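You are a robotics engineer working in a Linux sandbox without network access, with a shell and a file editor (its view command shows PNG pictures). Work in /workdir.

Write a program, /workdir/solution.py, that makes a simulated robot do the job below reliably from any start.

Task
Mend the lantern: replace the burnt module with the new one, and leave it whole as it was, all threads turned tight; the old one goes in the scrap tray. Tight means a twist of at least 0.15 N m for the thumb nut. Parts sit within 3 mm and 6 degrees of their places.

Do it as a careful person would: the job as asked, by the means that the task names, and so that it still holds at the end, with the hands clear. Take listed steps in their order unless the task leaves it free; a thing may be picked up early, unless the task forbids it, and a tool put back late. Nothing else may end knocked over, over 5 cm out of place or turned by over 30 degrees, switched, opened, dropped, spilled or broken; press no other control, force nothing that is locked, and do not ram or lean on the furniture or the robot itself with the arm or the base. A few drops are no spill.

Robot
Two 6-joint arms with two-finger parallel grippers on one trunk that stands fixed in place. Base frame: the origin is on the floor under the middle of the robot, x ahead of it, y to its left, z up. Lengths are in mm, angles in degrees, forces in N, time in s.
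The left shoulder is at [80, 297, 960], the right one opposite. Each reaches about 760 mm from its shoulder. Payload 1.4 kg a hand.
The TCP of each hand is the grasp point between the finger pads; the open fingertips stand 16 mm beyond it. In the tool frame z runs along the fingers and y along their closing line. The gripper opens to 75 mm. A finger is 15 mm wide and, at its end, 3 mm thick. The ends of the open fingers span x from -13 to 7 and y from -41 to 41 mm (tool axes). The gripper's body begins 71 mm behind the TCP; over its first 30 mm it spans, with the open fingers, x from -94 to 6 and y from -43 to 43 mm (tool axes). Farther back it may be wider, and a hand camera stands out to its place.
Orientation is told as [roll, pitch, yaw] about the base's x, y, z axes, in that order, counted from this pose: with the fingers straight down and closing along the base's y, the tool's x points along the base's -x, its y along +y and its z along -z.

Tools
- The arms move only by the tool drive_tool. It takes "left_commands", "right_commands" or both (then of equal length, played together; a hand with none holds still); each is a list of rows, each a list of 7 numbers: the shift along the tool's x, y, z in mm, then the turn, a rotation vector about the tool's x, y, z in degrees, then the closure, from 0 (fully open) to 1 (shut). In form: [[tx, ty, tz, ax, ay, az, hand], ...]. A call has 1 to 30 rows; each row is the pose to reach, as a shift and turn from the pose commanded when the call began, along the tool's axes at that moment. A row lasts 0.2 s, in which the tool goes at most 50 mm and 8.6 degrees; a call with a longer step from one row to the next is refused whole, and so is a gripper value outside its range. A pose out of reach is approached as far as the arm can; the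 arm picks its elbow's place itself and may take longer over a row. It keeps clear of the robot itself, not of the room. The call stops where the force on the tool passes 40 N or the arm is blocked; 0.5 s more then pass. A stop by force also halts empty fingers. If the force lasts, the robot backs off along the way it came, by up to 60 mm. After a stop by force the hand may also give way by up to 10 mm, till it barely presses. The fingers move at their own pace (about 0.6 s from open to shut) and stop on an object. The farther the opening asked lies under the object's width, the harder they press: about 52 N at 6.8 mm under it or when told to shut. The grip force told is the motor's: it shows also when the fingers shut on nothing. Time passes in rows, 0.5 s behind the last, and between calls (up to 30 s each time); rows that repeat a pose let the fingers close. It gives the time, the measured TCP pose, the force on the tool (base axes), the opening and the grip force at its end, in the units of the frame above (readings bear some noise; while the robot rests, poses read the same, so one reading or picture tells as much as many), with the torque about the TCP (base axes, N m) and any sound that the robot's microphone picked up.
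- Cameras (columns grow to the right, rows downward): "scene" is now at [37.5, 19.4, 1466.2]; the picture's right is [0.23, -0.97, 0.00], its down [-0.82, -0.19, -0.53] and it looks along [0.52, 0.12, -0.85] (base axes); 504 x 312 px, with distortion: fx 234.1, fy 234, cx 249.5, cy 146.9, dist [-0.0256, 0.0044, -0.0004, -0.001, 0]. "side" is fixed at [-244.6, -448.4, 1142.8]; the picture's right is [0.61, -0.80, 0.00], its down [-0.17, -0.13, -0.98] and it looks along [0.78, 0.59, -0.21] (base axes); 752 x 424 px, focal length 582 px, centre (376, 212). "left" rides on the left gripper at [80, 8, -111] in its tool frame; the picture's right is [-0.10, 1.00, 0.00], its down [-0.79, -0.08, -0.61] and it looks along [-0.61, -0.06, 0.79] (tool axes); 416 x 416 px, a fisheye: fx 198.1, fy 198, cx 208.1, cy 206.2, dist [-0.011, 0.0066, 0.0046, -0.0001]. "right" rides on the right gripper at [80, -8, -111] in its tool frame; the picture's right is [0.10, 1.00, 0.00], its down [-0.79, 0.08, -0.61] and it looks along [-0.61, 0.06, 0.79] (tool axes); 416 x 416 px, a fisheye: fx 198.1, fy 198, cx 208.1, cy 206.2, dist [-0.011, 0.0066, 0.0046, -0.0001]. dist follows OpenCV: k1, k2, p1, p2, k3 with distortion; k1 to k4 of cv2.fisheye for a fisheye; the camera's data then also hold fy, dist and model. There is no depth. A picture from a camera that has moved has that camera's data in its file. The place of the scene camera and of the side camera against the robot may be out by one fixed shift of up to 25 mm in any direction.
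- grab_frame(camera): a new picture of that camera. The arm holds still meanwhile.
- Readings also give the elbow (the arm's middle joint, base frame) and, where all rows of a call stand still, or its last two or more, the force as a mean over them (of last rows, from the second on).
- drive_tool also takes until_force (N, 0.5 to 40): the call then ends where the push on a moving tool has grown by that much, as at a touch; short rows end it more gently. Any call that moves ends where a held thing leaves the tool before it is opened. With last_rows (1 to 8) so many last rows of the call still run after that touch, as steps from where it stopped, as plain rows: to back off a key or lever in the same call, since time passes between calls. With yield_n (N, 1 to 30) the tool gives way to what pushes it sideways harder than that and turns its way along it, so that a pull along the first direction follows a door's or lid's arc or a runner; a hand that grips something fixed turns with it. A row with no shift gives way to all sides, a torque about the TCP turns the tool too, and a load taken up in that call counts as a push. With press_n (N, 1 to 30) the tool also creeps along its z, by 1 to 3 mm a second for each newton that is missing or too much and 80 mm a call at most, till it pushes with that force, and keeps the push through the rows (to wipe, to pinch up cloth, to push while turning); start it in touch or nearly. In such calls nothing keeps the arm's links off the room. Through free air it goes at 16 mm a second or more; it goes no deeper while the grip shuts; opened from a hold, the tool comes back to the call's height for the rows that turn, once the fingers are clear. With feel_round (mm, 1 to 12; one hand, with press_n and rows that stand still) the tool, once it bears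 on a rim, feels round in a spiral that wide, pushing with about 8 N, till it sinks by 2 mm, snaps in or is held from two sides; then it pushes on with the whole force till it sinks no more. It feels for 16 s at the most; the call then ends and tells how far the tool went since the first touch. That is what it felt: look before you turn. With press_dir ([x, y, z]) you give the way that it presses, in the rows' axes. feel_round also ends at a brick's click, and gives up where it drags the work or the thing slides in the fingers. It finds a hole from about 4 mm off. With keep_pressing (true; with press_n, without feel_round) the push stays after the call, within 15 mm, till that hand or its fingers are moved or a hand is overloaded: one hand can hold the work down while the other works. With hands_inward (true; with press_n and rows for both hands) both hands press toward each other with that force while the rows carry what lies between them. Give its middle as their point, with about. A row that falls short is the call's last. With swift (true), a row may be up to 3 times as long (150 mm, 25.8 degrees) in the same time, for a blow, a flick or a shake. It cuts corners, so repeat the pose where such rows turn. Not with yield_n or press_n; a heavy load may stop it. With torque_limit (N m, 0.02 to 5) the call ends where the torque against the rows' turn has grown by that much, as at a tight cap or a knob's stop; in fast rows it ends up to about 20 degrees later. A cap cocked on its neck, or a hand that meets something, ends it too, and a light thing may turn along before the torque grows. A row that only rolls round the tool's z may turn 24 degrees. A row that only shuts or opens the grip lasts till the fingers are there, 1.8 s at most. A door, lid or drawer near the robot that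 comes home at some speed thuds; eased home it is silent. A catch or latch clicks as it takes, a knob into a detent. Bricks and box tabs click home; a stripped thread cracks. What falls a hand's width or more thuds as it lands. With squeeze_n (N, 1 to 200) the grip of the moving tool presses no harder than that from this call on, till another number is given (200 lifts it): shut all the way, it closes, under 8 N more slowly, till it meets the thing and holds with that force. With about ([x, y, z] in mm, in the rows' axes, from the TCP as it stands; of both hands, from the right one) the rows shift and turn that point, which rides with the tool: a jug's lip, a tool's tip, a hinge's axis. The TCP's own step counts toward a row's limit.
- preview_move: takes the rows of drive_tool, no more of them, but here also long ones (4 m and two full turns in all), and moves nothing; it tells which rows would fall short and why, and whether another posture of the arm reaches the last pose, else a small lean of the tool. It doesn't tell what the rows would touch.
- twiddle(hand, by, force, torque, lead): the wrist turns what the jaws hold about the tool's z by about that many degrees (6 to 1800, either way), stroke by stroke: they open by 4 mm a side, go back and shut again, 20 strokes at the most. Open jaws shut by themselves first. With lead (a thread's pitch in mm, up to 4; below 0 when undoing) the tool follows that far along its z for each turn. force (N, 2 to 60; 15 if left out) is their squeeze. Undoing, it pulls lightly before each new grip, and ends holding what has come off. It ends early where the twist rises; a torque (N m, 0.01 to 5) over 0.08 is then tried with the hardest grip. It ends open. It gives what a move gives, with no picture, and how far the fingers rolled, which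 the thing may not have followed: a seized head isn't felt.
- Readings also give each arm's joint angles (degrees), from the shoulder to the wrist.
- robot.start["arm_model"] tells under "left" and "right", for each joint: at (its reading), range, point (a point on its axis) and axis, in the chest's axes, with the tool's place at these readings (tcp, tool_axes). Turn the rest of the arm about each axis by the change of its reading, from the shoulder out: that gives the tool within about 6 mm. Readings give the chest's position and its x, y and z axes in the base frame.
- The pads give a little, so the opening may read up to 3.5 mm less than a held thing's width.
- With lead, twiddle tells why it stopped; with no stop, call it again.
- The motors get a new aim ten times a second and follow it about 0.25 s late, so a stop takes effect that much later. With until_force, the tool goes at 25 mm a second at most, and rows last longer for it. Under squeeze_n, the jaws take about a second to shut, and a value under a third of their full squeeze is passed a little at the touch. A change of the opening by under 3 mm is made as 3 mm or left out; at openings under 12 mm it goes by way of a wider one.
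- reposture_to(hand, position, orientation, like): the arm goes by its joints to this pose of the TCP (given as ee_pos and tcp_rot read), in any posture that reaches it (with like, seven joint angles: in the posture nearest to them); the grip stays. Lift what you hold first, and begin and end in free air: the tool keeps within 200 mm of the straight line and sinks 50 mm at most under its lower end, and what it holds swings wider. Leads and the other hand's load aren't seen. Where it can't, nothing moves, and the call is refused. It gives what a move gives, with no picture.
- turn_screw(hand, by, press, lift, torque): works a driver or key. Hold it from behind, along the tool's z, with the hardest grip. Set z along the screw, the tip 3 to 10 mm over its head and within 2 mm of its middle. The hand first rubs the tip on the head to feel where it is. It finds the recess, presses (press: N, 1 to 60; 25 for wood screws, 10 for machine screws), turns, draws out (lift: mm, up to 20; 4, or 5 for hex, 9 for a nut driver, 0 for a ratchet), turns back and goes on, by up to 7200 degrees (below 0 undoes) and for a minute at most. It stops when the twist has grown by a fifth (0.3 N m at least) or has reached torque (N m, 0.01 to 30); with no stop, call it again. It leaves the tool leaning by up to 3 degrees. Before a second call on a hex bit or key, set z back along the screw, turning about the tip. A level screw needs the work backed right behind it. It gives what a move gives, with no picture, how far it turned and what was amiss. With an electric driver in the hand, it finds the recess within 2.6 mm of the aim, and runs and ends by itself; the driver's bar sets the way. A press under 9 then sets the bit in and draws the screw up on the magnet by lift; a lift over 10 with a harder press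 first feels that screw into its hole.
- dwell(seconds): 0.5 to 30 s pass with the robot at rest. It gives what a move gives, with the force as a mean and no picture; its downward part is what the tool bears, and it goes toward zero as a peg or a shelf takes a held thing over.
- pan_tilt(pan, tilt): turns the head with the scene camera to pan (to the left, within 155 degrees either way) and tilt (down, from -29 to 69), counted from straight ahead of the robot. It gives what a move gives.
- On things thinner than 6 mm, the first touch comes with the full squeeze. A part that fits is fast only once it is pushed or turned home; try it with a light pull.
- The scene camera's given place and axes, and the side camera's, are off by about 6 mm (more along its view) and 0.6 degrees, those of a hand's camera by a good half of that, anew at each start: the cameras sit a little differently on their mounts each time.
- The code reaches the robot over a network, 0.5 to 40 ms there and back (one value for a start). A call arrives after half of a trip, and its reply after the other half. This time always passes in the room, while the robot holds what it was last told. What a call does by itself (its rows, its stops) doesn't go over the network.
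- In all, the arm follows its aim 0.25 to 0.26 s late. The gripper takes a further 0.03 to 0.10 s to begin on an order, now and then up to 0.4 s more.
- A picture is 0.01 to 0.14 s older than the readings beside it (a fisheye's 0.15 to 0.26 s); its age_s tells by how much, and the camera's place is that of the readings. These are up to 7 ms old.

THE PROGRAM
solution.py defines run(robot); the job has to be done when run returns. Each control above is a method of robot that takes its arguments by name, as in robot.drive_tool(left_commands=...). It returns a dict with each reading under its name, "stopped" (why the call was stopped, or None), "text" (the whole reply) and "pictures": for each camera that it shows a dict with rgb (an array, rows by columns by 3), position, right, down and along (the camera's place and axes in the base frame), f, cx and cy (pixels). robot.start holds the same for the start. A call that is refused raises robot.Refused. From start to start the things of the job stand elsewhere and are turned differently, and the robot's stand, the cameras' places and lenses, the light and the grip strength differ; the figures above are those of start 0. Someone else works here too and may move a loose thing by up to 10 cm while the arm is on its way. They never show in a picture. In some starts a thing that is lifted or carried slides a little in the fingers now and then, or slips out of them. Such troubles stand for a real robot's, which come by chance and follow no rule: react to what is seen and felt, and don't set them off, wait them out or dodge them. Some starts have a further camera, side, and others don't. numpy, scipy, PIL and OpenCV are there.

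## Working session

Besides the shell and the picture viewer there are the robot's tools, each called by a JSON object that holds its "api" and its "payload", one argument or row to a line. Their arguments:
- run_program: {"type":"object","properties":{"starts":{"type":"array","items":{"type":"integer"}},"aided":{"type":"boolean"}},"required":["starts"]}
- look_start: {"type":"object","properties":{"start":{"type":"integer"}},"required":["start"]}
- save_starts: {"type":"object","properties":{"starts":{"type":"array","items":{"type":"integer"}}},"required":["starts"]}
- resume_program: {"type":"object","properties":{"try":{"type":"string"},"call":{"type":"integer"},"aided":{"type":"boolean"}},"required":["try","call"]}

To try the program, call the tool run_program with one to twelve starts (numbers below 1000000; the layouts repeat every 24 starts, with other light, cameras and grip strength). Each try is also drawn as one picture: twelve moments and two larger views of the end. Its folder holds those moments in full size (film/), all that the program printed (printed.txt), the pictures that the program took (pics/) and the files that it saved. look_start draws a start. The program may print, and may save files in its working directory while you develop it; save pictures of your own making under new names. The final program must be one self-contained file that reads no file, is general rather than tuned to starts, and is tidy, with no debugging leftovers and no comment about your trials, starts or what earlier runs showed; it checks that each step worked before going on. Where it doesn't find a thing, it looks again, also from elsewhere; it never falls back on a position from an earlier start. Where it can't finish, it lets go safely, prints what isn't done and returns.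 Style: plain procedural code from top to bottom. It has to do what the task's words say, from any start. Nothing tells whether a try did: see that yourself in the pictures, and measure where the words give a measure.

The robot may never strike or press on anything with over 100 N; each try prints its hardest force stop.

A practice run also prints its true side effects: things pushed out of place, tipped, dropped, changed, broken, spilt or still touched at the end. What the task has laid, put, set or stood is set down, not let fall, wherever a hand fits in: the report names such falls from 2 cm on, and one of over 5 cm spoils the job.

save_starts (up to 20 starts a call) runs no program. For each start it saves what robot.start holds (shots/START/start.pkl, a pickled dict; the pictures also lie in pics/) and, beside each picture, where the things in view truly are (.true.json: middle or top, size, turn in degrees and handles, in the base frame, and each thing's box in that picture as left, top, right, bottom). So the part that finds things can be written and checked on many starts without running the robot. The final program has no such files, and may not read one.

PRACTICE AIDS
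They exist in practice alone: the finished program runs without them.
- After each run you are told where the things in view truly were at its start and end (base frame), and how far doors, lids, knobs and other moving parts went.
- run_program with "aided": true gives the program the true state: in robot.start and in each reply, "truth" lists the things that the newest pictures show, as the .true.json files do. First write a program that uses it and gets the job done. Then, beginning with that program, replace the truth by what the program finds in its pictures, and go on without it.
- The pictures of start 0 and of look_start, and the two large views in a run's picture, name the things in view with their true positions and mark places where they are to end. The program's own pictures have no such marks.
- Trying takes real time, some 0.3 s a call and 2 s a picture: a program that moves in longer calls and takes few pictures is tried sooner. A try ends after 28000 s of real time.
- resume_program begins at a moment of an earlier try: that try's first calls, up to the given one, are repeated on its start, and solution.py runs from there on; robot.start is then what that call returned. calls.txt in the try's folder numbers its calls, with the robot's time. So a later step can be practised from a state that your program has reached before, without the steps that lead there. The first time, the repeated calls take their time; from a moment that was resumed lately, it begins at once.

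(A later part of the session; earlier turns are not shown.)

```bash
cd /workdir; cat src/g_nuts.py src/h_main.py
```

```text
# ---------------------------------------------------------------- the thumb nuts
# A roll is the tool's turn from the middle of the wrist's range; a growing roll undoes a nut.

def nut_grip(job, nut, roll, lift=0.0):
    place = put(job.lantern.pose @ nut.seat, [0, 0, nut.grip + lift])
    return tool_pose(place, outward(job.worker, place) + roll)


def straddle(job, nut, roll):
    """Brings the open fingers down round a nut on its rod."""
    arm = job.worker
    if not job.holding:
        rest(job, job.helper)
    for _ in range(4):
        travel(job, arm, nut_grip(job, nut, roll, 35), nut.wide)
        if in_sight(job, arm, job.lantern, 5):
            if reach_for(job, arm, job.lantern, inv(job.lantern.pose) @ nut_grip(job, nut, roll), 20):
                return
            rise(job, arm, 20)
    raise Trouble("a thumb nut could not be reached")


def swing(job, nut, start, end, width, pace=20.0):
    """Sets the fingers and then rolls the wrist about the nut, by pace degrees a row."""
    count, rate = int(abs(end - start) / pace) + 1, (width < nut.across) * PITCH / 360
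    rolls = [start] * 3 + list(np.linspace(start, end, count + 1)[1:]) + [end]
    path = [nut_grip(job, nut, roll, rate * (roll - start)) for roll in rolls]
    follow(job, job.worker, path, width, swift=pace > 8)


def feels_nut(job, nut):
    """Whether the shut fingers hold the nut. If they miss it time after time, it is no longer on its rod."""
    nut.misses = 0 if abs(opening(job, job.worker) - nut.across) < 4 else nut.misses + 1
    if nut.misses > 2:
        nut.pose, nut.fitted, nut.lost, nut.misses = job.lantern.pose, False, True, 0
        dress_lantern(job)
        raise Trouble("a thumb nut is not on its rod")
    return not nut.misses


def turn_nut(job, nut, start, end, squeeze=SQUEEZE, pace=20.0):
    """One stroke with the fingers shut on the nut; it counts if they still hold the nut at its end."""
    swing(job, nut, start, end, nut.across - squeeze, pace)
    if feels_nut(job, nut):
        nut.undone += (roll_of(job.worker, true_pose(job, job.worker)) - start) / 360
    nut.seat[2, 3] = np.clip(THREAD_FOOT + PITCH * nut.undone, THREAD_FOOT, THREAD_TOP)
    dress_lantern(job)
    nowrel(job)  #dbg


def swing_back(job, nut, roll):
    """Opens and rolls back for the next stroke; returns how far the lantern has turned meanwhile."""
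    arm, before = job.worker, yaw_of(job.lantern.pose)
    start = roll_of(arm, true_pose(job, arm))
    gripping = opening(job, arm) > nut.across - 4
    if gripping:
        swing(job, nut, start, roll, nut.wide)
    if not (gripping and sight(job, arm, job.lantern, stray=2) and miss_of(job, arm, nut_grip(job, nut, roll)) < 7):
        rise(job, arm, 35)
        straddle(job, nut, roll)
    return wrap(yaw_of(job.lantern.pose) - before)


def hold_lantern(job):
    """The helper grips the nearer end of the hood, so that the lantern cannot turn along with a nut."""
    arm, lantern = job.helper, job.lantern
    known = lantern.pose
    for stage, go in enumerate((travel, move)):
        go(job, arm, holding_path(arm, lantern.pose)[stage], FULL_OPENING)
        if not spot(job, arm, lantern, 3):
            raise Trouble("the lantern is out of sight")
    job.holding = move(job, arm, holding_path(arm, lantern.pose)[-1], step=15)
    set_grip(job, arm, lantern.across - 7)
    lantern.pose, lantern.seen_by = known, None
    if not job.holding or abs(opening(job, arm) - lantern.across) > 4:
        raise Trouble("the lantern could not be held")


def release_lantern(job):
    arm = job.helper
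    set_grip(job, arm, FULL_OPENING)
    hand = true_pose(job, arm)
    move(job, arm, pose(-70 * hand[:3, 2] * [1, 1, 0.2]) @ hand, step=15)
    job.holding = False
    rest(job, arm)


def nearness(job, nut, T):
    """1 for the nut at the helper's end of a lantern at T, else -1."""
    return np.sign(nut.seat[0, 3] * holding_grip(job.helper, T)[0, 3])


def steady(job, nut):
    """Has the helper hold the lantern with this nut at the far end; returns the rolls that keep the hands apart."""
    goal = job.work_place @ upright(0, 0, 0, 180 * (nearness(job, nut, job.work_place) > 0))
    if not (near(job.lantern.pose, goal, 40, 15) and can_hold(job, job.lantern.pose, 10)):
        carry_lantern(job, lambda job: goal)
    place = put(job.lantern.pose, nut.seat[:3, 3])
    to_helper = wrap(bearing(job.lantern.pose[:3, 3] - place) - outward(job.worker, place))
    middle = to_helper - 103 * np.sign(to_helper)
    rest(job, job.helper)
    travel(job, job.worker, nut_grip(job, nut, middle, 50), nut.wide)
    hold_lantern(job)
    return middle - HELD_SWING, middle + HELD_SWING


def part_hands(job, nut):
    set_grip(job, job.worker, nut.wide)
    rise(job, job.worker, 40)
    release_lantern(job)


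def loosen(job, nut):
    """Undoes a nut that is too stiff to turn without the lantern turning along."""
    low, high = steady(job, nut)
    straddle(job, nut, low)
    for _ in range(4):
        turn_nut(job, nut, low, high, 12, 8.0)
        swing_back(job, nut, low)
    part_hands(job, nut)


def twist_at(job, nut, roll):
    """Rolls the wrist to there, and reads the torque against doing the nut up."""
    follow(job, job.worker, [nut_grip(job, nut, roll)] * 3)
    return job.reading[job.worker.side + "_wrist_torque"][2]


def press_home(job, nut, low, idle, most):
    """One stroke in steps that get finer as the nut goes harder; returns the greatest twist felt so far."""
    arm, twist = job.worker, 0.0
    roll = roll_of(arm, true_pose(job, arm))
    set_grip(job, arm, nut.across - 12)
    while (feels_nut(job, nut) and most < TIGHT_TWIST and roll > low + 2
           and miss_of(job, arm, nut_grip(job, nut, roll)) < 6):
        roll = max(roll - (16 if most < BEARING_TWIST else 4 if twist < STOP_TWIST else 2), low)
        twist = twist_at(job, nut, roll) - idle
        most = max(most, twist)
        say('TW', twist)  #dbg
    nowrel(job)  #dbg
    return most


def tighten(job, nut):
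    """Turns a nut on through its rubbing on the hood to the thread's stop, and twists it firmly there.

    Fingers that slip round the nut before the full twist is reached try a few more strokes at the stop.
    """
    if not nut.fitted:
        screw_on(job, nut)
    low, high = steady(job, nut)
    straddle(job, nut, high)
    idle, most, at_stop = np.mean([twist_at(job, nut, high - step) for step in (4, 8, 12, 16)]), 0.0, 0
    for _ in range(36):
        most = press_home(job, nut, low, idle, most)
        at_stop += most > STOP_TWIST
        if most >= TIGHT_TWIST or at_stop > 3:
            nut.tight = True
            return part_hands(job, nut)
        swing_back(job, nut, high)
    raise Trouble("a thumb nut did not come tight")


def pulls_free(job, arm):
    """Draws the held nut up a little: a free one lets the hand rise; the lantern's weight holds the soft arm down."""
    height = true_pose(job, arm)[2, 3]
    rise(job, arm, 15, 3)
    say('  FREE?', true_pose(job, arm)[2, 3] - height)  #dbg
    return true_pose(job, arm)[2, 3] - height > 10


def unscrew(job, nut):
    """Spins a loosened nut off its rod, and makes sure that the lantern stays behind."""
    arm = job.worker
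    straddle(job, nut, -SWING)
    turn_nut(job, nut, -SWING, 30 - SWING, pace=8.0)
    nut.tight = False
    if swing_back(job, nut, -SWING) > 15:
        rise(job, arm, 35)
        loosen(job, nut)
        straddle(job, nut, -SWING)
    for _ in range(22):
        turn_nut(job, nut, -SWING, SWING)
        if nut.undone > THREAD_TURNS + 0.3 and close_on(job, arm, nut, job.lantern.pose @ nut.seat):
            if pulls_free(job, arm):
                return lift(job, arm, OVER_RODS)
            move(job, arm, nut_grip(job, nut, SWING), step=3)
            leave_fitted(job)
        swing_back(job, nut, -SWING)
    raise Trouble("a thumb nut did not come off")


def screw_on(job, nut):
    """Sets a nut on its rod and spins it down till it almost bears on the hood."""
    arm = job.worker
    if nut.fitted:
        straddle(job, nut, SWING)
    else:
        nut.undone, nut.seat[2, 3] = THREAD_TURNS, THREAD_TOP
        fetch(job, nut)
        put_in(job, [tool_yaw(inv(job.lantern.pose) @ nut_grip(job, nut, SWING)) - tool_yaw(inv(nut.held))])
        arm.load, nut.held, nut.fitted = None, None, True
    for _ in range(12):
        turn_nut(job, nut, SWING, -SWING)
        if swing_back(job, nut, SWING) < -20 or nut.undone < 0.45:
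            break
    rise(job, arm, 35)


# ---------------------------------------------------------------- the job

def bring_near(job):
    """Takes the lantern to where both arms reach it, and shows it to the helper."""
    carry_lantern(job, work_place)
    job.work_place = job.lantern.pose
    inspect(job, job.helper, job.lantern)
    job.lantern.pose, job.lantern.seen_by = job.work_place, None


def put_back(job):
    carry_lantern(job, lambda job: job.home)


def remove(job, part):
    if part.fitted:
        unscrew(job, part) if part in job.nuts else take_out(job, part)
    if job.worker.load:
        park(job, job.worker)


def discard(job):
    if job.burnt.fitted:
        take_out(job, job.burnt, MODULE_LEAN)
    scrap(job)


def in_its_seat(job, arm, part):
    """Whether the hand's camera shows a part at its place in the lantern."""
    pic = look(job, arm)
    start = inv(pic.place) @ job.lantern.pose @ part.seat
    fit = fit_edges(pic, lambda x: start @ pose(x[:3], turn(x[3:])),
                    lambda T, reach: solid_edges(pic, T, part.faces, reach),
                    np.diag([1.5, 1.5, 1.5, 1, 1, 1]) ** 2, (5, 4, 2.5))
    say('  SEAT?', part.name, fit.x, fit.support)  #dbg
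    return fit.support > 0.7 * part.enough and np.linalg.norm(fit.x[:3]) < SEATED


def seek_dropped(job, part):
    """Finds a part that has slipped: back in the lantern, or on the bench."""
    if part is not job.lantern and beside(job.lantern, part.pose[:3, 3]) < 10:
        part.fitted = inspect(job, job.worker, job.lantern) and in_its_seat(job, job.worker, part)
        dress_lantern(job)
    if not part.fitted and not inspect(job, nearer_arm(job, part), part):
        locate(job, part, views(job))
    part.lost = False


def free_hands(job):
    """Sets down what the hands still hold, notes what they have lost, and lifts them clear."""
    for arm in (job.worker, job.helper):
        part = arm.load
        if part and not holds(job, arm):
            part.pose, part.seen_by, part.lost = place_below(job, arm), None, True
        elif part is job.lantern:
            set_down(job, arm, place_below(job, arm))
        elif part:
            rise_to(job, arm, OVER_RODS + part.grip)
            park(job, arm)
        if job.holding and arm is job.helper:
            release_lantern(job)
        elif not arm.resting:
            let_go(job, arm, min(opening(job, arm) + 20, FULL_OPENING))
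            rise_to(job, arm, 170)


def persist(job, step, *arguments):
    """Does a step of the job; after a trouble it takes stock and tries the step again."""
    for tries_left in (3, 2, 1, 0):
        try:
            if tries_left < 3:
                free_hands(job)
                for part in [thing for thing in job.things if thing.lost]:
                    seek_dropped(job, part)
            return step(job, *arguments)
        except (Trouble, job.robot.Refused) as trouble:
            print(f"Trouble: {trouble}.")
            troubled(job, trouble)  #dbg
            if not tries_left:
                raise


def mend(job):
    persist(job, survey)
    persist(job, bring_near)
    for part in (*job.nuts, job.hood, job.globe, job.reflector):
        persist(job, remove, part)
    persist(job, discard)
    for part in (job.module, job.reflector, job.globe, job.hood):
        persist(job, refit, part)
    for nut in job.nuts:
        persist(job, screw_on, nut)
    for nut in sorted(job.nuts, key=lambda nut: nearness(job, nut, job.lantern.pose)):
        persist(job, tighten, nut)
    persist(job, put_back)


def left_undone(job):
    parts = (job.module, job.reflector, job.globe, job.hood, *job.nuts)
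    undone = [f"the {part.name} is not in its place" for part in parts if not part.fitted]
    undone += ["a thumb nut is not tight" for nut in job.nuts if nut.fitted and not nut.tight]
    if not job.scrapped:
        undone.append("the burnt module is not in the scrap tray")
    if job.home is not None and not near(job.lantern.pose, job.home, 30):
        undone.append("the lantern is not back where it stood")
    return undone


def begin(robot):
    job = Box(robot=robot, reading=robot.start, head_shift=np.zeros(3), room=np.ones(GRID.shape[:2]),
              clutter=np.zeros(GRID.shape[:2]), tried=[], home=None, holding=False, scrapped=False)
    job.worker, job.helper = job.arms = [make_arm(job, side) for side in ("left", "right")]
    make_things(job)
    return job


def run(robot):
    job = begin(robot)
    for stage in (mend, free_hands, lambda job: rest(job, job.worker), lambda job: rest(job, job.helper)):
        try:
            stage(job)
        except Exception as trouble:
            crashed(job, trouble)  #dbg
            print(f"Given up: {trouble}.")
    undone = left_undone(job)
    print("Not done: " + "; ".join(undone) + "." if undone else "The lantern is mended.")
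```

```bash
cd /workdir; cat w/lg.sh w/st.sh w/mf.sh w/final.sh; ls runs | tail -20; w/lg.sh 075_start106 '^$' 200 | sed -n '/^STEP 11/,/^STEP 12/p' | cut -c1-190 | head -150
```

```text
#!/bin/bash
# lg.sh run [grep -v pattern] : compact log
grep -v "${2:-^$}" /workdir/runs/$1/log.txt | sed 's/\[ */[/g; s/  */ /g; s/, /,/g; s/np.float64//g' | cut -c1-${3:-150}
#!/bin/bash
# st.sh run : one line per start
cd /workdir; for d in $(ls -d runs/$1_start* | sort -t t -k3 -n); do r=${d#runs/}; echo "== $r: $(w/lg.sh $r '^$' 230 | grep "^STEP\|^FAIL\|^DONE\|^TROUBLE\|^CRASH\|^WIGGLE\|^DRAWN\|^SLID\|left the tool\|short by\|stopped in" | awk '{if($1=="STEP"){if(t!="")printf "%d ",$NF-t; t=$NF; printf "%s:",$2} else if($1=="WIGGLE") printf "w"; else if($1=="DRAWN") printf "d"; else if($1=="SLID") printf "[slid %s]",$2; else if($1=="."){n=$2;sub(/.*o [0-9.]* [0-9.]* /,"");printf "<%s %s> ",n,substr($0,1,70)} else printf "<%s> ",$0}')"; done
#!/bin/bash
# mf.sh until [resume_run skip] : builds the staged development program
cd /workdir; cat src/0_head.py src/[a-y]_*.py w/dev.py > w/lib.py
CALL=0; [ -n "$2" ] && CALL=$(grep "^STATE s$3 " runs/$2/log.txt | awk '{print $NF}')
(cat w/lib.py; echo "UNTIL,RESUME,SKIP,CALL=${1:-99},'$2',${3:-0},$CALL"; cat w/full.py) > solution.py; python3 -m py_compile solution.py; echo call $CALL
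#!/bin/bash
cd /workdir; cat src/0_head.py src/[a-y]_*.py | grep -v '#dbg$' | sed 's/ raw=raw\["rgb"\],//' > solution.py; python3 -m py_compile solution.py; wc -l solution.py
070_start303
070_start304
070_start305
070_start306
070_start307
070_start308
070_start309
070_start310
070_start311
071_start300
072_start300
073_start300
075_start100
075_start106
075_start300
075_start45
075_start46
075_start47
075_start65
075_start70
STEP 11 refit ['globe'] t 466.0
 GRIP globe left 0.0 (array([0.,0.,54.]),-180,0)
 . 265 t 470.1 17 l [354.1 376.9 851.1] 15.8 F [1.6,-0.5,-0.4] [-0.05,0.02,-0.02] o 75.1 0.0 
 SEE 266 globe rms 0.14 sup 54 / 126 dq [-0.02 -0.06 -0.11 0.01 -0.01 -0. ] dW [1.47 0.25 -0.02] -> [355. 377.5] -164.4
 . 267 t 472.1 7 l [354.8 377.8 827.8] 15.7 F [0.7,-0.7,0.9] [0.05,0.06,0.01] o 75.1 0.1 
 SEE 268 globe rms 0.15 sup 67 / 139 dq [-0.06 -0.1 0. 0.09 0.04 -0.05] dW [0.29 0.39 0.04] -> [354.9 377. ] -164.3
 . 269 t 474.3 8 l [355. 376.5 794.1] 15.7 F [0.3,-0.2,0.5] [0.03,0.0,-0.01] o 75.1 0.0 
 SEE 270 globe rms 0.23 sup 82 / 161 dq [0.03 -0.14 0.06 0.31 -0.04 -0.04] dW [1.61 -0.23 0.44] -> [353.3 376.5] -164.0
 . 271 t 476.3 3 l [354.1 376.3 794.7] 15.4 F [0.1,-0.6,2.1] [-0.01,0.06,0.01] o 55.6 52.8 
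 . 272 t 477.9 5 l [353.5 375.5 804.1] 15.3 F [-0.2,0.5,-1.4] [0.02,0.02,0.01] o 55.6 53.3 
 . 273 t 478.8 2 l [352.4 374.3 812. ] 15.2 F [0.2,0.4,-2.3] [-0.02,-0.02,-0.04] o 55.6 53.2 
 HELD 274 globe rms 0.29 sup 75 / 162 dx [-0.69 0.32 0.23 -0.06 -0.96 0. ] at [-0.9 0.4 55. ] tilt 1.0
 . 275 t 483.1 18 l [368.9 175.6 938.4] -97.5 F [3.5,-1.7,0.7] [-0.01,-0.01,0.02] o 55.6 52.5 
 HELD 276 globe rms 0.28 sup 38 / 166 dx [0.49 0.52 -0.55 0.1 -5.07 0.01] at [-3.7 0.4 54. ] tilt 5.1
 SEE 276 lantern rms 0.31 sup 83 / 145 dq [0.03 0.19 0.32 -0.26 -0.19 -0.09] dW [1.63 1.7 -0.45] -> [367.5 177. ] 82.3
 PART in L [-0.81 -0.1 141.07] yaw 0.3 tilt [-0.3 -0.65]
 NOW globe 382,169,914 -93 t5 f879;
 . 277 t 484.5 4 l [367.3 175.5 890.4] -98.2 F [0.2,-0.6,2.2] [0.04,0.02,0.01] o 55.6 52.5 
 HELD 278 globe rms 0.49 sup 30 / 167 dx [1.31 0.74 -1.5 0.04 -3.38 0.01] at [-1.3 0.7 53.2] tilt 3.4
 SEE 278 lantern rms 0.24 sup 104 / 161 dq [-0.06 -0.1 -0.03 -0.16 0.02 -0.02] dW [-1.02 -0.93 0.32] -> [368.3 176.1] 82.6
 PART in L [-0.4 0.09 96.32] yaw -0.59 tilt [0.35 -0.01]
 NOW globe 383,169,870 -94 t6 f835;
 . 279 t 486.6 7 l [367.4 175.5 871.5] -97.5 F [-2.8,0.0,0.1] [0.0,-0.03,0.03] o 55.6 52.8 
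SLID globe 1.84 34.32 [1.08 0.64 -1.67 0.15 -4.81 0.02]
 HELD 280 globe rms 0.39 sup 34 / 167 dx [1.08 0.64 -1.67 0.15 -4.81 0.02] at [-2.9 0.5 52.9] tilt 4.8
 SEE 280 lantern rms 0.22 sup 92 / 169 dq [0.09 -0.02 -0.04 -0.11 0.12 -0.01] dW [0.45 -0.14 0.12] -> [368.4 176.2] 82.7
 PART in L [-0.74 0.47 77.07] yaw -0.11 tilt [0.08 -0.1 ]
 NOW globe 382,170,850 -93 t6 f815;
 . 281 t 489.1 9 l [368.9 177.2 866. ] -97.4 F [-0.2,-0.2,1.1] [0.09,0.01,0.02] o 55.6 52.1 
SLID globe 1.4 9.63 [6.79 0.56 -8.46 0.19 5.38 -0.02]
 HELD 282 globe rms 1.0 sup 9 / 173 dx [6.79 0.56 -8.46 0.19 5.38 -0.02] at [12.6 0.4 46. ] tilt 5.4
 SEE 282 lantern rms 0.22 sup 98 / 171 dq [-0.02 0.04 0.03 0.1 0.09 -0.02] dW [-0.05 0.12 -0.03] -> [368.5 176.6] 82.7
 PART in L [2.05 0.28 71.07] yaw 0.08 tilt [-0.26 0.07]
 NOW globe 383,172,845 -93 t5 f810;
 . 283 t 491.4 8 l [368.7 176.2 847.2] -97.4 F [0.6,-0.4,8.0] [0.15,0.14,0.06] o 55.6 52.8 
 HELD 284 globe rms 1.55 sup 3 / 163 dx [-0.01 0.93 -0.02 -0.3 0.09 0.01] at [0.7 1.2 54.7] tilt 0.5
 SEE 284 lantern rms 0.22 sup 89 / 181 dq [-0.01 -0.13 0.06 0.07 0.05 0.01] dW [-0.32 -0.03 -0.46] -> [368.4 176.2] 82.3
 PART in L [1.36 0.13 53.02] yaw 0.56 tilt [-0.35 0.04]
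 NOW globe 383,171,826 -93 t5 f792;
WIGGLE
 . 285 t 495.7 18 l [370.5 177.1 848.1] -98.1 F [2.5,-1.7,3.9] [0.12,0.06,-0.01] o 55.6 52.6 
 HELD 286 globe rms 1.16 sup 7 / 163 dx [-0.3 0.92 -0.2 -0.32 0.02 0.01] at [0.4 1.2 54.5] tilt 0.5
 SEE 286 lantern rms 0.21 sup 91 / 180 dq [0.03 0.05 0.01 -0.03 0.01 -0.01] dW [0.07 -0.01 0.08] -> [368.4 176.2] 82.3
 PART in L [2.75 -2.01 52.99] yaw -0.24 tilt [-1.09 0.4 ]
 NOW globe 385,171,826 -94 t4 f792;
 . 287 t 498.5 10 l [367.7 174.7 868.5] -97.6 F [-0.7,0.6,2.6] [0.04,0.05,0.02] o 55.6 52.6 
SLID globe 0.4 16.78 [5.43 0.62 -6.77 0.16 2.32 -0. ]
 HELD 288 globe rms 0.64 sup 16 / 172 dx [5.43 0.62 -6.77 0.16 2.32 -0. ] at [8.3 0.5 47.9] tilt 2.3
 SEE 288 lantern rms 0.21 sup 94 / 171 dq [0.03 0.05 -0.02 -0.06 -0.08 -0.04] dW [0.15 0.22 0.07] -> [368.3 176.5] 82.4
 PART in L [-1.56 0.02 73.48] yaw 0.07 tilt [-0.16 0.34]
 NOW globe 382,168,847 -93 t5 f812;
 . 289 t 501.0 9 l [369.1 175.7 867.1] -97.6 F [0.1,0.3,1.7] [0.02,0.01,0.03] o 55.6 52.0 
SLID globe 1.05 13.61 [9.32 1.03 -9.57 -0.11 9.72 0.02]
 HELD 290 globe rms 0.88 sup 13 / 174 dx [9.32 1.03 -9.57 -0.11 9.72 0.02] at [19.2 1.1 44.3] tilt 9.7
 SEE 290 lantern rms 0.26 sup 95 / 171 dq [0.01 0.03 0.02 0.02 0.05 -0.01] dW [0.01 0. 0.07] -> [368.3 176.7] 82.5
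 PART in L [0.24 -0.75 72.16] yaw 0.07 tilt [-0.25 0.26]
 NOW globe 383,170,846 -93 t5 f811;
 . 291 t 503.4 9 l [367. 176.4 866.9] -97.7 F [0.9,-0.9,3.0] [0.0,0.01,0.01] o 55.6 51.8 
SLID globe 1.75 13.02 [4.93 0.62 -6.33 0.12 2.19 0. ]
 HELD 292 globe rms 0.73 sup 13 / 170 dx [4.93 0.62 -6.33 0.12 2.19 0. ] at [7.7 0.5 48.3] tilt 2.2
 SEE 292 lantern rms 0.24 sup 94 / 171 dq [0.01 0. -0.02 0.02 0.08 -0. ] dW [0.07 0.09 -0.03] -> [368.2 176.8] 82.5
 PART in L [0.62 1.04 72.28] yaw -0.04 tilt [-0.43 0.22]
 NOW globe 382,170,846 -93 t5 f811;
 . 293 t 504.7 3 l [365. 177.5 879.3] -97.7 F [0.3,-0.1,-2.8] [0.0,-0.07,0.01] o 55.6 52.5 
 . 294 t 505.7 2 l [367.2 176.4 891.5] -97.7 F [-1.0,-0.5,-2.4] [0.02,-0.05,0.04] o 55.6 52.3 
 HELD 295 globe rms 0.43 sup 34 / 167 dx [1.39 0.64 -1.56 0. -3.22 0.01] at [-1. 0.6 53.1] tilt 3.2
 SEE 295 lantern rms 0.26 sup 103 / 161 dq [0.04 0.02 0.14 -0.2 -0.08 -0.05] dW [0.52 0.01 0.12] -> [368.3 177.4] 82.6
 PART in L [-1.04 1.57 96.01] yaw -0.17 tilt [0.11 -0.27]
 NOW globe 381,169,869 -93 t6 f834;
 . 296 t 507.8 7 l [368.8 176.2 875.6] -97.7 F [0.5,0.0,1.0] [0.06,0.01,0.06] o 55.6 52.3 
SLID globe 1.07 25.54 [0.59 0.56 -0.85 0.08 -5.2 0.02]
 HELD 297 globe rms 0.41 sup 25 / 166 dx [0.59 0.56 -0.85 0.08 -5.2 0.02] at [-3.7 0.5 53.7] tilt 5.2
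 SEE 297 lantern rms 0.2 sup 84 / 167 dq [-0.02 -0.01 0.03 0.01 0. -0. ] dW [-0.15 -0.12 -0.07] -> [368.5 177.4] 82.6
 PART in L [-0.05 0.02 80.85] yaw -0.05 tilt [-0.28 -0.11]
 NOW globe 383,170,855 -93 t5 f820;
 . 298 t 510.3 9 l [368.9 176.7 866.2] -97.7 F [1.7,-1.1,1.7] [0.03,0.06,0.02] o 55.6 52.4 
SLID globe 2.01 11.73 [10.75 0.88 -12.77 -0. 9.6 0.01]
 HELD 299 globe rms 0.95 sup 11 / 177 dx [10.75 0.88 -12.77 -0. 9.6 0.01] at [20.5 0.9 41.1] tilt 9.6
 SEE 299 lantern rms 0.23 sup 93 / 172 dq [-0. 0.02 -0.05 0.08 0.1 0.02] dW [0.14 0.48 -0.2 ] -> [368. 177.5] 82.4
 PART in L [0.39 -0.59 71.58] yaw 0.19 tilt [-0.09 -0.18]
 NOW globe 383,170,846 -93 t6 f811;
 . 300 t 512.8 9 l [368.6 177.2 866.2] -97.7 F [0.1,0.4,1.7] [0.04,0.01,0.03] o 55.6 52.3 
 HELD 301 globe rms 1.45 sup 1 / 163 dx [0.11 -0.03 -0.02 0.02 -0.07 0. ] at [0.7 -0. 54.7] tilt 0.2
 SEE 301 lantern rms 0.23 sup 93 / 172 dq [0.03 -0.04 -0.01 0.07 0.07 -0.02] dW [0.14 -0.02 0.14] -> [368. 177.6] 82.5
 PART in L [0.44 -0.43 71.76] yaw -0.1 tilt [-0.04 0.14]
 NOW globe 383,170,846 -93 t6 f811;
 . 302 t 515.4 9 l [367.3 177. 867. ] -97.7 F [-0.3,-0.8,0.7] [0.0,0.03,0.08] o 55.6 52.7 
SLID globe 3.19 13.93 [5.07 0.72 -6.29 0.17 2.36 -0. ]
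 HELD 303 globe rms 0.72 sup 13 / 170 dx [5.07 0.72 -6.29 0.17 2.36 -0. ] at [8. 0.6 48.4] tilt 2.4
 SEE 303 lantern rms 0.22 sup 93 / 171 dq [-0.01 -0.01 0.02 0. 0.05 0.01] dW [-0.08 -0.06 0.03] -> [368.2 177.7] 82.6
 PART in L [0.29 1.05 72.28] yaw -0.07 tilt [-0.16 0.01]
 NOW globe 382,170,846 -93 t5 f811;
 . 304 t 517.9 9 l [370. 175.6 868. ] -97.6 F [0.2,-0.4,2.1] [0.04,0.05,0.05] o 55.6 52.9 
SLID globe 1.33 25.65 [0.49 0.58 -0.84 0.04 -5.22 0.01]
 HELD 305 globe rms 0.39 sup 25 / 166 dx [0.49 0.58 -0.84 0.04 -5.22 0.01] at [-3.8 0.5 53.7] tilt 5.2
 SEE 305 lantern rms 0.21 sup 91 / 171 dq [0.01 -0.02 -0.01 0.02 -0.09 0.03] dW [0.06 -0. 0.06] -> [368.1 177.7] 82.6
 PART in L [-1.58 -1.88 73.32] yaw 0.05 tilt [0.12 0.15]
 NOW globe 384,168,847 -93 t6 f812;
 . 306 t 520.3 9 l [367.5 178.3 865.8] -97.5 F [0.1,-0.4,0.6] [0.05,0.07,0.04] o 55.6 52.6 
SLID globe 0.14 8.43 [8.87 1.26 -9.48 -0.22 8.86 0.04]
 HELD 307 globe rms 1.07 sup 8 / 173 dx [8.87 1.26 -9.48 -0.22 8.86 0.04] at [18. 1.5 44.5] tilt 8.9
 SEE 307 lantern rms 0.22 sup 97 / 172 dq [-0.04 0.06 -0.02 -0.01 -0.02 0.03] dW [-0.1 0.29 0.01] -> [367.9 177.7] 82.6
 PART in L [1.37 0.38 70.79] yaw 0.13 tilt [-0.07 0.21]
 NOW globe 382,171,845 -93 t5 f810;
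 . 308 t 522.6 8 l [366.4 177.6 846.5] -97.8 F [0.1,-1.6,8.0] [0.15,0.13,0.02] o 55.6 52.6 
 HELD 309 globe rms 1.48 sup 2 / 163 dx [-0.08 0.42 -0.09 -0.18 0.04 0. ] at [0.6 0.6 54.7] tilt 0.4
 SEE 309 lantern rms 0.23 sup 87 / 181 dq [-0.03 -0.21 0.05 0.1 0.03 0.05] dW [-0.69 0.37 0.04] -> [367.3 176.9] 82.6
 PART in L [1.77 1.48 52.75] yaw -0.12 tilt [-0.19 -0.02]
 NOW globe 382,172,826 -93 t5 f792;
WIGGLE
 . 310 t 527.0 18 l [368.2 177.6 847.9] -97.6 F [2.6,-0.9,4.3] [0.13,0.08,0.0] o 55.6 52.8 
 HELD 311 globe rms 1.24 sup 4 / 163 dx [-0.07 1.17 -0.05 -0.39 0.1 0.01] at [0.7 1.5 54.7] tilt 0.6
 SEE 311 lantern rms 0.23 sup 90 / 181 dq [0.04 -0.05 0.06 -0.05 0.01 0.14] dW [0.04 -0.37 -0.13] -> [367.6 176.7] 82.5
 PART in L [2.04 -0.78 53.18] yaw 0.23 tilt [-0.61 0.8 ]
 NOW globe 383,171,826 -93 t5 f792;
 . 312 t 528.2 3 l [367. 179. 859.3] -97.5 F [-0.1,-0.9,-1.6] [0.04,-0.02,-0.03] o 55.6 52.3 
 . 313 t 529.6 4 l [365.5 176.5 890.5] -97.7 F [-0.2,1.0,-2.1] [0.02,-0.03,0.02] o 55.6 52.3 
 HELD 314 globe rms 0.39 sup 34 / 166 dx [1.28 0.62 -1.33 0.1 -3.06 0.02] at [-1. 0.5 53.4] tilt 3.0
 SEE 314 lantern rms 0.26 sup 101 / 162 dq [0.03 0.02 0.19 -0.28 -0.07 -0.13] dW [0.47 0.2 0.06] -> [367.6 177.4] 82.6
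 PART in L [-0.67 2.32 94.8 ] yaw -0.24 tilt [-0.21 -0.25]
 NOW globe 381,170,868 -94 t5 f833;
 . 315 t 531.6 7 l [368.1 177.4 875.2] -97.6 F [-0.1,-0.2,1.0] [0.04,0.0,0.02] o 55.6 52.4 
SLID globe 0.27 24.23 [-1.08 0.5 1.11 -0.1 -7.63 -0. ]
 HELD 316 globe rms 0.4 sup 24 / 165 dx [-1.08 0.5 1.11 -0.1 -7.63 -0. ] at [-7.7 0.6 55.5] tilt 7.6
 SEE 316 lantern rms 0.22 sup 81 / 167 dq [0.01 -0.02 -0.02 0.03 -0.04 0.02] dW [0.06 0.08 -0.02] -> [367.6 177.6] 82.6
 PART in L [0.13 -0.63 80.62] yaw 0.05 tilt [0.25 0.35]
 NOW globe 383,170,854 -93 t6 f820;
 . 317 t 534.1 9 l [367. 176.7 866.5] -97.4 F [-0.5,0.1,1.4] [0.09,0.01,0.04] o 55.6 52.6 
SLID globe 1.65 20.07 [3.16 0.67 -4.13 0.16 -0.84 0.01]
 HELD 318 globe rms 0.48 sup 20 / 169 dx [3.16 0.67 -4.13 0.16 -0.84 0.01] at [3. 0.5 50.6] tilt 0.8
 SEE 318 lantern rms 0.25 sup 95 / 171 dq [-0.03 -0.04 0. 0.06 0.09 0.01] dW [-0.09 0.13 0.11] -> [367.5 177.6] 82.7
 PART in L [2.7 0.12 76.18] yaw 0.13 tilt [0.64 -0.22]
 NOW globe 382,170,846 -93 t5 f811;
 . 319 t 536.6 9 l [367.3 174.1 866.4] -97.5 F [0.0,0.5,3.1] [0.09,0.05,0.06] o 55.6 52.2 
 HELD 320 globe rms 0.37 sup 20 / 169 dx [-0. 0.19 -0.01 0.08 -0.02 0.01] at [3. 0.6 50.6] tilt 0.8
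 SEE 320 lantern rms 0.25 sup 101 / 172 dq [-0.02 0.01 0.04 -0. 0.02 0.04] dW [-0.08 -0.08 -0.01] -> [367.5 177.3] 82.6
 PART in L [1.54 -0.86 75.76] yaw 0.14 tilt [-0.84 0.39]
 NOW globe 383,168,845 -93 t4 f812;
 . 321 t 539.1 9 l [366.2 173.8 866.6] -97.7 F [-0.2,0.6,2.4] [0.06,0.09,0.04] o 55.6 52.6 
 HELD 322 globe rms 0.38 sup 21 / 169 dx [-0.02 0.14 -0. 0.07 -0.01 0.01] at [3. 0.6 50.6] tilt 0.8
 SEE 322 lantern rms 0.23 sup 101 / 172 dq [-0.04 -0.02 0.01 -0.02 0.02 0.04] dW [-0.16 -0.05 -0.16] -> [367.4 177.1] 82.5
 PART in L [1.32 0.12 76.17] yaw 0.13 tilt [-0.77 0.13]
 NOW globe 382,168,846 -93 t4 f812;
 . 323 t 541.6 9 l [366.4 172.4 867.2] -97.9 F [-1.0,-0.2,4.4] [0.12,0.05,0.03] o 55.6 52.3 
 HELD 324 globe rms 0.31 sup 23 / 169 dx [0.02 0.16 0. 0.06 -0.05 0.01] at [3. 0.6 50.6] tilt 0.9
 SEE 324 lantern rms 0.22 sup 101 / 172 dq [-0.01 -0.02 -0. -0.03 -0.03 0.01] dW [-0.08 -0.07 0.23] -> [367.4 176.8] 82.7
 PART in L [-0.18 -0.61 76.79] yaw -0.29 tilt [-0.79 0.51]
 NOW globe 382,167,846 -94 t3 f813;
 . 325 t 542.9 3 l [364.2 174. 879.4] -97.9 F [-0.9,0.2,-1.8] [0.03,-0.04,-0.03] o 55.6 52.7 
 . 326 t 543.8 2 l [364.1 172.8 886.3] -97.8 F [-0.3,-0.8,-2.1] [0.0,-0.02,0.03] o 55.6 52.7 
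```

```bash
cd /workdir; w/lg.sh 075_start106 '^$' 200 | sed -n '/^STEP 11/,/^STEP 12/p' | cut -c1-170 | grep -v "^ SEE\|^SLID" | sed -n '/^ \. 3[6-9][0-9]/,$p' | head -90; cat w/dev.py | head -120
```

```text
 . 360 t 588.2 5 l [358.2 377. 804.3] 14.8 F [-0.8,-0.6,-1.7] [0.02,-0.01,0.0] o 55.6 48.3 
 . 361 t 589.1 2 l [356.8 376.6 811.4] 14.8 F [-0.5,-0.2,-2.0] [0.02,-0.01,-0.01] o 55.6 48.4 
 HELD 362 globe rms 0.23 sup 78 / 161 dx [-0.12 0.39 0.23 -0.1 -0.37 -0.01] at [-2.5 0.5 55.1] tilt 1.2
 . 363 t 591.9 18 l [376.2 286.1 935.3] -38.3 F [-0.5,0.1,-0.7] [-0.01,0.0,0.0] o 51.6 0.0 ['stopped in row 9 (left hand): the held thing left the tool; the commanded pos
TROUBLE Trouble('the globe slipped out of the fingers') [('refit',1409),('put_in',1379),('travel',857),('check_load',868)]
 NOW n base 383,172,804 -97 t0 f740; module 382,172,812 83 t0 f792; lector 382,171,811 -93 t0 f803; globe 420,282,772 -29 t0 f740; n hood 495,100,756 46 t0 f740; mb nut 3
 . 364 t 593.2 3 l [376.2 286.5 935.3] -38.2 F [0.5,0.4,-0.2] [-0.03,0.05,-0.01] o 71.6 0.0 
 . 365 t 594.1 2 l [376.2 286.6 935.4] -38.2 F [-0.9,-0.5,-0.6] [0.04,0.05,-0.02] o 71.6 0.1 
 . 366 t 596.1 7 l [334.8 287.7 944.7] -2.7 F [3.3,0.1,0.9] [-0.04,0.05,-0.01] o 75.1 0.0 
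 SEARCH globe [(0.45,array([394.,285.]),0.09)]
 . 368 t 598.5 9 l [212.9 482.7 1020.5] 49.3 F [0.0,-0.2,-2.3] [0.01,-0.02,-0.07] o 75.1 0.0 
 SEARCH globe [(0.43,array([410.,282.]),0.06),(0.25,array([710.,303.]),0.09)]
 . 371 t 602.2 10 l [368.2 281.9 945.6] -2.0 F [-3.6,0.4,-1.1] [-0.01,0.01,0.03] o 75.1 0.1 
 SEARCH globe [(0.37,array([397.,289.]),0.08)]
 . 373 t 605.1 11 l [651.7 301.1 876.7] -0.1 F [0.6,-1.4,0.5] [0.02,0.06,0.01] o 75.1 0.0 
 SEARCH globe []
 . 375 t 609.4 18 l [212.8 484.4 1021.8] 50.1 F [2.5,1.5,1.6] [0.05,0.01,-0.03] o 75.1 0.0 
 SEARCH globe [(0.37,array([411.,282.]),0.05),(0.26,array([704.,318.]),0.08)]
 . 378 t 613.5 10 l [367.8 283.1 944.5] -2.8 F [-2.3,0.0,-0.1] [-0.02,0.02,-0.02] o 75.1 0.0 
 SEARCH globe [(0.38,array([397.,286.]),0.09)]
 . 380 t 616.1 10 l [644.7 316. 877.7] 1.5 F [-3.2,-0.2,-0.6] [0.01,0.05,0.04] o 75.1 0.0 
 SEARCH globe []
 . 382 t 620.2 17 l [214.8 483.6 1020.7] 50.0 F [2.0,1.2,2.3] [-0.01,0.01,0.02] o 75.1 0.0 
 SEARCH globe [(0.51,array([411.,268.]),0.07),(0.27,array([454.,304.]),0.04),(0.25,array([711.,304.]),0.1)]
 . 385 t 624.6 10 l [368. 271.5 945.4] -5.5 F [-3.7,-1.5,-1.4] [-0.03,0.01,0.0] o 75.1 0.1 
 SEARCH globe [(0.41,array([397.,289.]),0.08)]
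 . 387 t 626.3 5 l [456.1 303. 874.7] 0.5 F [-3.1,-1.3,0.4] [0.0,0.0,-0.01] o 75.1 0.1 
 SEARCH globe [(0.38,array([400.,286.]),0.09)]
 . 389 t 628.6 8 l [651. 303.2 876. ] 0.2 F [-5.9,-0.2,-0.3] [-0.02,0.0,-0.01] o 75.1 0.0 
 SEARCH globe []
 . 391 t 631.5 11 l [395.1 455.7 958.1] 24.9 F [4.6,1.8,1.1] [0.05,-0.01,-0.02] o 75.1 0.2 
 SEARCH globe [(0.31,array([396.,284.]),0.08)]
 . 393 t 633.6 7 l [352.8 286.5 946. ] -2.6 F [4.2,1.2,0.8] [-0.02,0.04,-0.02] o 75.1 0.1 
 SEARCH globe [(0.4,array([396.,288.]),0.09)]
 . 395 t 635.3 5 l [417.2 205.5 959.8] -14.8 F [-4.6,2.0,-1.6] [-0.01,-0.01,0.01] o 75.1 0.1 
 SEARCH globe []
 . 397 t 638.0 9 l [270.5 -5.5 957.4] -55.4 F [2.6,-3.9,2.9] [-0.01,0.06,0.0] o 75.1 0.1 
 SEARCH globe []
 . 399 t 643.1 21 l [212.7 486.4 1020.7] 49.3 F [1.6,2.7,1.4] [0.04,0.01,-0.01] o 75.1 0.1 
 . 400 t 645.2 8 r [396.4 -457.1 958.7] -25.2 F [-6.1,2.1,-1.8] [0.0,-0.06,-0.01] o 35.6 0.0 
 SEARCH globe [(0.25,array([733.,-123.]),0.09)]
 . 402 t 648.7 14 r [616.6 -154.6 870.9] 14.5 F [-3.1,-1.6,0.8] [0.07,0.0,-0.01] o 74.8 0.1 
 SEARCH globe []
 . 404 t 651.0 8 r [416.2 -202.9 957.8] 15.1 F [0.6,-0.1,-1.4] [0.01,-0.01,0.02] o 74.8 0.0 
 SEARCH globe [(0.51,array([399.,458.]),0.09),(0.48,array([394.,273.]),0.05),(0.43,array([394.,335.]),0.04),(0.35,array([537.,463.]),0.09),(0.25,array([662.,487.]),0.09)]
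 . 406 t 654.3 12 r [212.9 -485.9 1022.1] -49.4 F [1.6,-1.8,0.8] [-0.01,-0.02,0.05] o 74.8 0.1 
 . 407 t 656.6 9 l [401.1 458.1 874.6] 25.1 F [-4.8,-1.0,-0.5] [0.03,-0.02,-0.04] o 75.1 0.1 
 SEARCH globe []
 . 409 t 658.8 8 l [350.4 276. 944.1] -4.6 F [0.4,0.8,-1.3] [-0.01,-0.01,0.01] o 75.1 0.0 
 SEARCH globe [(0.47,array([395.,286.]),0.09)]
 . 411 t 660.5 5 l [394.4 335.5 873.4] 5.5 F [-4.6,0.0,-0.8] [-0.07,-0.01,-0.03] o 75.1 0.0 
 SEARCH globe [(0.58,array([396.,286.]),0.09)]
 GRIP globe left 0.0 None
 GRIP globe left 4 (array([0.,0.,54.]),-160,0)
 . 413 t 663.0 8 l [396.2 286.6 854.8] 20.0 F [-0.2,0.4,1.2] [0.0,0.02,-0.03] o 75.1 0.1 
 . 415 t 665.0 7 l [397.1 285.5 829.3] 19.9 F [-0.3,-0.4,2.0] [0.07,0.03,0.03] o 75.1 0.0 
 . 417 t 667.2 8 l [395.6 284.9 795.9] 19.7 F [0.0,-0.2,0.7] [0.06,0.03,0.05] o 75.1 0.0 
 . 419 t 668.9 3 l [393.8 284.8 795.8] 19.9 F [1.8,-0.7,3.7] [0.14,0.05,0.01] o 55.6 47.5 
 . 420 t 670.4 5 l [392.5 285.1 805.8] 19.9 F [-0.3,-0.3,-2.3] [0.0,-0.05,0.03] o 55.6 47.7 
 . 421 t 671.3 2 l [390.8 284.9 812. ] 19.8 F [-1.0,0.5,-2.0] [0.01,0.0,0.03] o 55.6 47.8 
 HELD 422 globe rms 0.31 sup 73 / 161 dx [-0.28 0.5 -0.11 -0. -0.46 0. ] at [-0.6 0.5 55.7] tilt 0.7
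 . 423 t 674.5 12 l [360.4 380.7 809. ] 14.8 F [2.9,0.0,-1.6] [0.0,0.04,0.06] o 55.6 47.1 
 . 424 t 676.0 5 l [360.8 380.5 795.5] 14.8 F [1.4,0.6,3.6] [0.07,0.06,-0.06] o 55.6 47.6 
 . 425 t 677.8 3 l [360.8 380.3 796. ] 14.8 F [0.4,-1.0,0.1] [0.01,0.0,0.0] o 74.5 0.1 
 . 426 t 679.1 4 l [359.4 379.6 843.4] 14.7 F [0.2,0.3,-1.9] [0.0,-0.01,0.03] o 74.5 0.0 
 GRIP globe left 0.0 (array([0.,0.,54.]),-180,0)
 . 428 t 680.5 4 l [359.8 380.5 854.9] -5.1 F [0.0,0.4,-2.3] [-0.01,-0.03,0.06] o 74.5 0.0 
 . 430 t 682.5 7 l [360. 382.6 827.2] -5.1 F [-0.4,-0.7,0.7] [0.03,0.03,0.0] o 74.5 0.0 
 . 432 t 684.8 8 l [360.5 383. 794.4] -5.3 F [-0.7,-0.9,0.7] [0.05,0.01,0.04] o 74.5 0.0 
 . 434 t 686.8 7 l [361.4 381.1 794.2] -5.4 F [-0.1,-0.8,2.0] [0.04,0.04,0.08] o 74.5 0.1 
 . 436 t 688.2 3 l [360.9 381.1 793.3] -5.3 F [-0.2,-1.2,1.3] [0.11,0.04,0.03] o 55.4 47.2 
 . 437 t 689.7 5 l [360.5 380.6 804.7] -5.3 F [0.3,-0.5,-2.3] [0.03,-0.03,-0.04] o 55.4 47.0 
 . 438 t 690.7 2 l [359.8 380.5 813.1] -5.3 F [0.2,-0.6,-2.0] [0.02,-0.03,0.04] o 55.4 47.1 
 HELD 439 globe rms 0.24 sup 70 / 163 dx [-0.06 0.17 0.09 0.01 -0.14 -0. ] at [-0.5 0.2 53.4] tilt 0.1
 . 440 t 694.7 17 l [365.9 177.4 936.8] -97.7 F [2.5,-1.0,-0.4] [0.03,-0.03,0.07] o 55.4 47.6 
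 HELD 441 globe rms 0.33 sup 33 / 167 dx [0.13 0.25 -1.84 -0.04 -2.2 -0. ] at [-2.2 0.3 51.4] tilt 2.1
 PART in L [-2.7 -4.72 143.9 ] yaw -0.22 tilt [0.41 0.12]
 NOW globe 387,169,916 -126 t0 f883;
 . 442 t 696.5 5 l [364.6 179. 890.7] -97.8 F [0.0,0.9,1.3] [-0.02,0.03,-0.03] o 55.4 46.5 
 HELD 443 globe rms 0.35 sup 29 / 164 dx [-0.65 0.15 -0.49 0.04 -2.75 0. ] at [-3.5 0.1 52.7] tilt 2.7
 PART in L [0.42 -0.5 96.32] yaw 0.46 tilt [-0.26 -0.02]
 NOW globe 383,172,870 -126 t1 f837;
 . 444 t 698.6 7 l [363.7 179.6 871.5] -98.1 F [-2.1,0.5,1.2] [0.03,-0.01,0.04] o 55.4 47.8 
 HELD 445 globe rms 0.32 sup 22 / 163 dx [0.06 0.19 0.02 0.05 -0.11 0. ] at [-0.3 0.1 53.3] tilt 0.0
 PART in L [1.2 -0.62 78.49] yaw -0.33 tilt [-0.1 0.2]
 NOW globe 383,173,851 -127 t1 f819;
 . 446 t 701.1 9 l [364.4 178.8 863. ] -97.9 F [-0.4,-0.6,0.7] [0.06,-0.04,0.03] o 55.4 47.2 
 HELD 447 globe rms 0.36 sup 23 / 163 dx [0.03 0.14 0.02 0.1 -0.16 -0. ] at [-0.4 0. 53.3] tilt 0.1
 PART in L [-0.39 -0.2 69.05] yaw -0.35 tilt [-0.07 -0.28]
 NOW globe 383,172,843 -126 t1 f810;
# development helpers, appended to the library for experiments
import pickle, time, os
np.set_printoptions(precision=2,suppress=True,linewidth=190)
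_LOG=[None,0,0]
def say(*a):
    if _LOG[0] is None: _LOG[0]=open('log.txt','w')
    print(*[round(float(v),2) if isinstance(v,(float,np.floating)) else v for v in a],file=_LOG[0],flush=True)
def trace(job,arm,rows):
    r=job.reading;h=arm.side;_LOG[1]+=1
    extra=[l for l in r['text'].split('\n') if not l.startswith(('left_','right_','t:','chest','head','left joints','right joints'))]
    T=true_pose(job,arm)
    say('  .',_LOG[1],'t',r['t'],len(rows),h[0],T[:3,3].round(1),round(tool_yaw(T),1),'F',r[h+'_ft_force'],r[h+'_wrist_torque'],'o',r[h+'_opening'],r[h+'_grasp_force'],extra or '')
def keep(job,arm,reply,pic):
    _LOG[1]+=1;_LOG[2]=_LOG[1];job.truth=reply.get('truth',[])
    os.makedirs('k',exist_ok=True);pic.n=_LOG[1]
    pickle.dump(dict(raw=list(reply['pictures'].values())[0],truth=job.truth,reading=_pack(job.reading,{}),arm=arm and vars(_pack(arm,{})),things={t.name+str(i):(t.pose,t.held,t.fitted) for i,t in enumerate(job.things)},place=pic.place,tool=getattr(pic,'tool',None),width=getattr(pic,'width',None)),open('k/%03d.pkl'%_LOG[1],'wb'))
def truth(job,*names):
    for t in job.truth:
        if t['name'] in names and 'centre' in t: say('      TRUE',t['name'],t['centre'],t['yaw'],t['tilt'],t['foot_top_z'])
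def _pack(o,memo):
    import types
    if isinstance(o,Box) or isinstance(o,types.SimpleNamespace):
        if id(o) not in memo:
            memo[id(o)]=n=types.SimpleNamespace() if isinstance(o,Box) else Box()
            vars(n).update({k:_pack(v,memo) for k,v in vars(o).items() if k!='robot'})
        return memo[id(o)]
    return [_pack(v,memo) for v in o] if isinstance(o,list) else {k:v for k,v in o.items() if k!='pictures'} if isinstance(o,dict) else o
def save_state(job,name='state'):
    pickle.dump(vars(_pack(job,{})),open('%s.pkl'%name,'wb'));say('STATE',name,'after call',_LOG[1])
def load_state(robot,run,name='state'):
    import types
    job=_pack(types.SimpleNamespace(**pickle.load(open(f'/workdir/runs/{run}/{name}.pkl','rb'))),{});job.robot=robot;return job
def now(job,*names):
    job.truth=job.reading.get('truth',[])
    say('      NOW',*['%s %s %s t%s f%s;'%(t['name'][-6:],','.join(str(int(v)) for v in t['centre']),int(t['yaw']),t['tilt'],int(t['foot_top_z'][0])) for t in job.truth if t['name'] in names and 'centre' in t])
def load_pic_state(robot,run,n):
    d=pickle.load(open(f'/workdir/runs/{run}/k/%03d.pkl'%n,'rb'));_LOG[1]=n
    return Box(robot=robot,reading=d['reading'],arm=Box(**d['arm']))
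def seen(job,arm,thing,pic,fit,start):
    if job is not None: say('  SEE',getattr(pic,'n',0),getattr(thing,'name',''),'rms',fit.rms,'sup',int(fit.support),'/',fit.count,'dq',fit.x[:6],'dW',fit.x[6:],'->',(start@upright(fit.x[6],fit.x[7],0,fit.x[8]))[:2,3].round(1),round(yaw_of(start)+fit.x[8],1))
def seen_held(job,arm,part,pic,fit):
    if job is not None:
        H=arm.mount@fit.T;say('  HELD',getattr(pic,'n',0),part.name,'rms',fit.rms,'sup',int(fit.support),'/',fit.count,'dx',fit.x,'at',H[:3,3].round(1),'tilt',round(180-tilt_of(H),1))
NAMES={'new module':['new module'],'burnt module':['burnt module'],'hood':['lantern hood'],'globe':['lantern globe'],'reflector':['cone reflector'],'thumb nut':['thumb nut'],'lantern':['lantern base']}
def count_call(): _LOG[1]+=1
def nowrel(job):
    T={}
    for t in job.reading.get('truth',[]):
        if 'centre' in t: T.setdefault(t['name'],[]).append(t)
    if 'lantern base' not in T: return
    b=T['lantern base'][0];h=T.get('lantern hood',[b])[0]
    say('   REL base',b['centre'][:2],b['yaw'],b['tilt'],'hood',h['foot_top_z'],h['tilt'],'nuts',[(n['centre'][:2],wrap(n['yaw']-b['yaw']),n['foot_top_z'][0]) for n in T.get('thumb nut',[]) if n['foot_top_z'][0]>800])
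def nowall(job): now(job,*sum(NAMES.values(),[]),'scrap tray')

def crashed(job,e):
    import traceback
    if not isinstance(e,(Trouble,job.robot.Refused)): say("CRASH",repr(e),[(f.name,f.lineno) for f in traceback.extract_tb(e.__traceback__)][1:])

def tilt_of(T):
    return float(np.degrees(np.arccos(np.clip(T[2, 2], -1, 1))))
```

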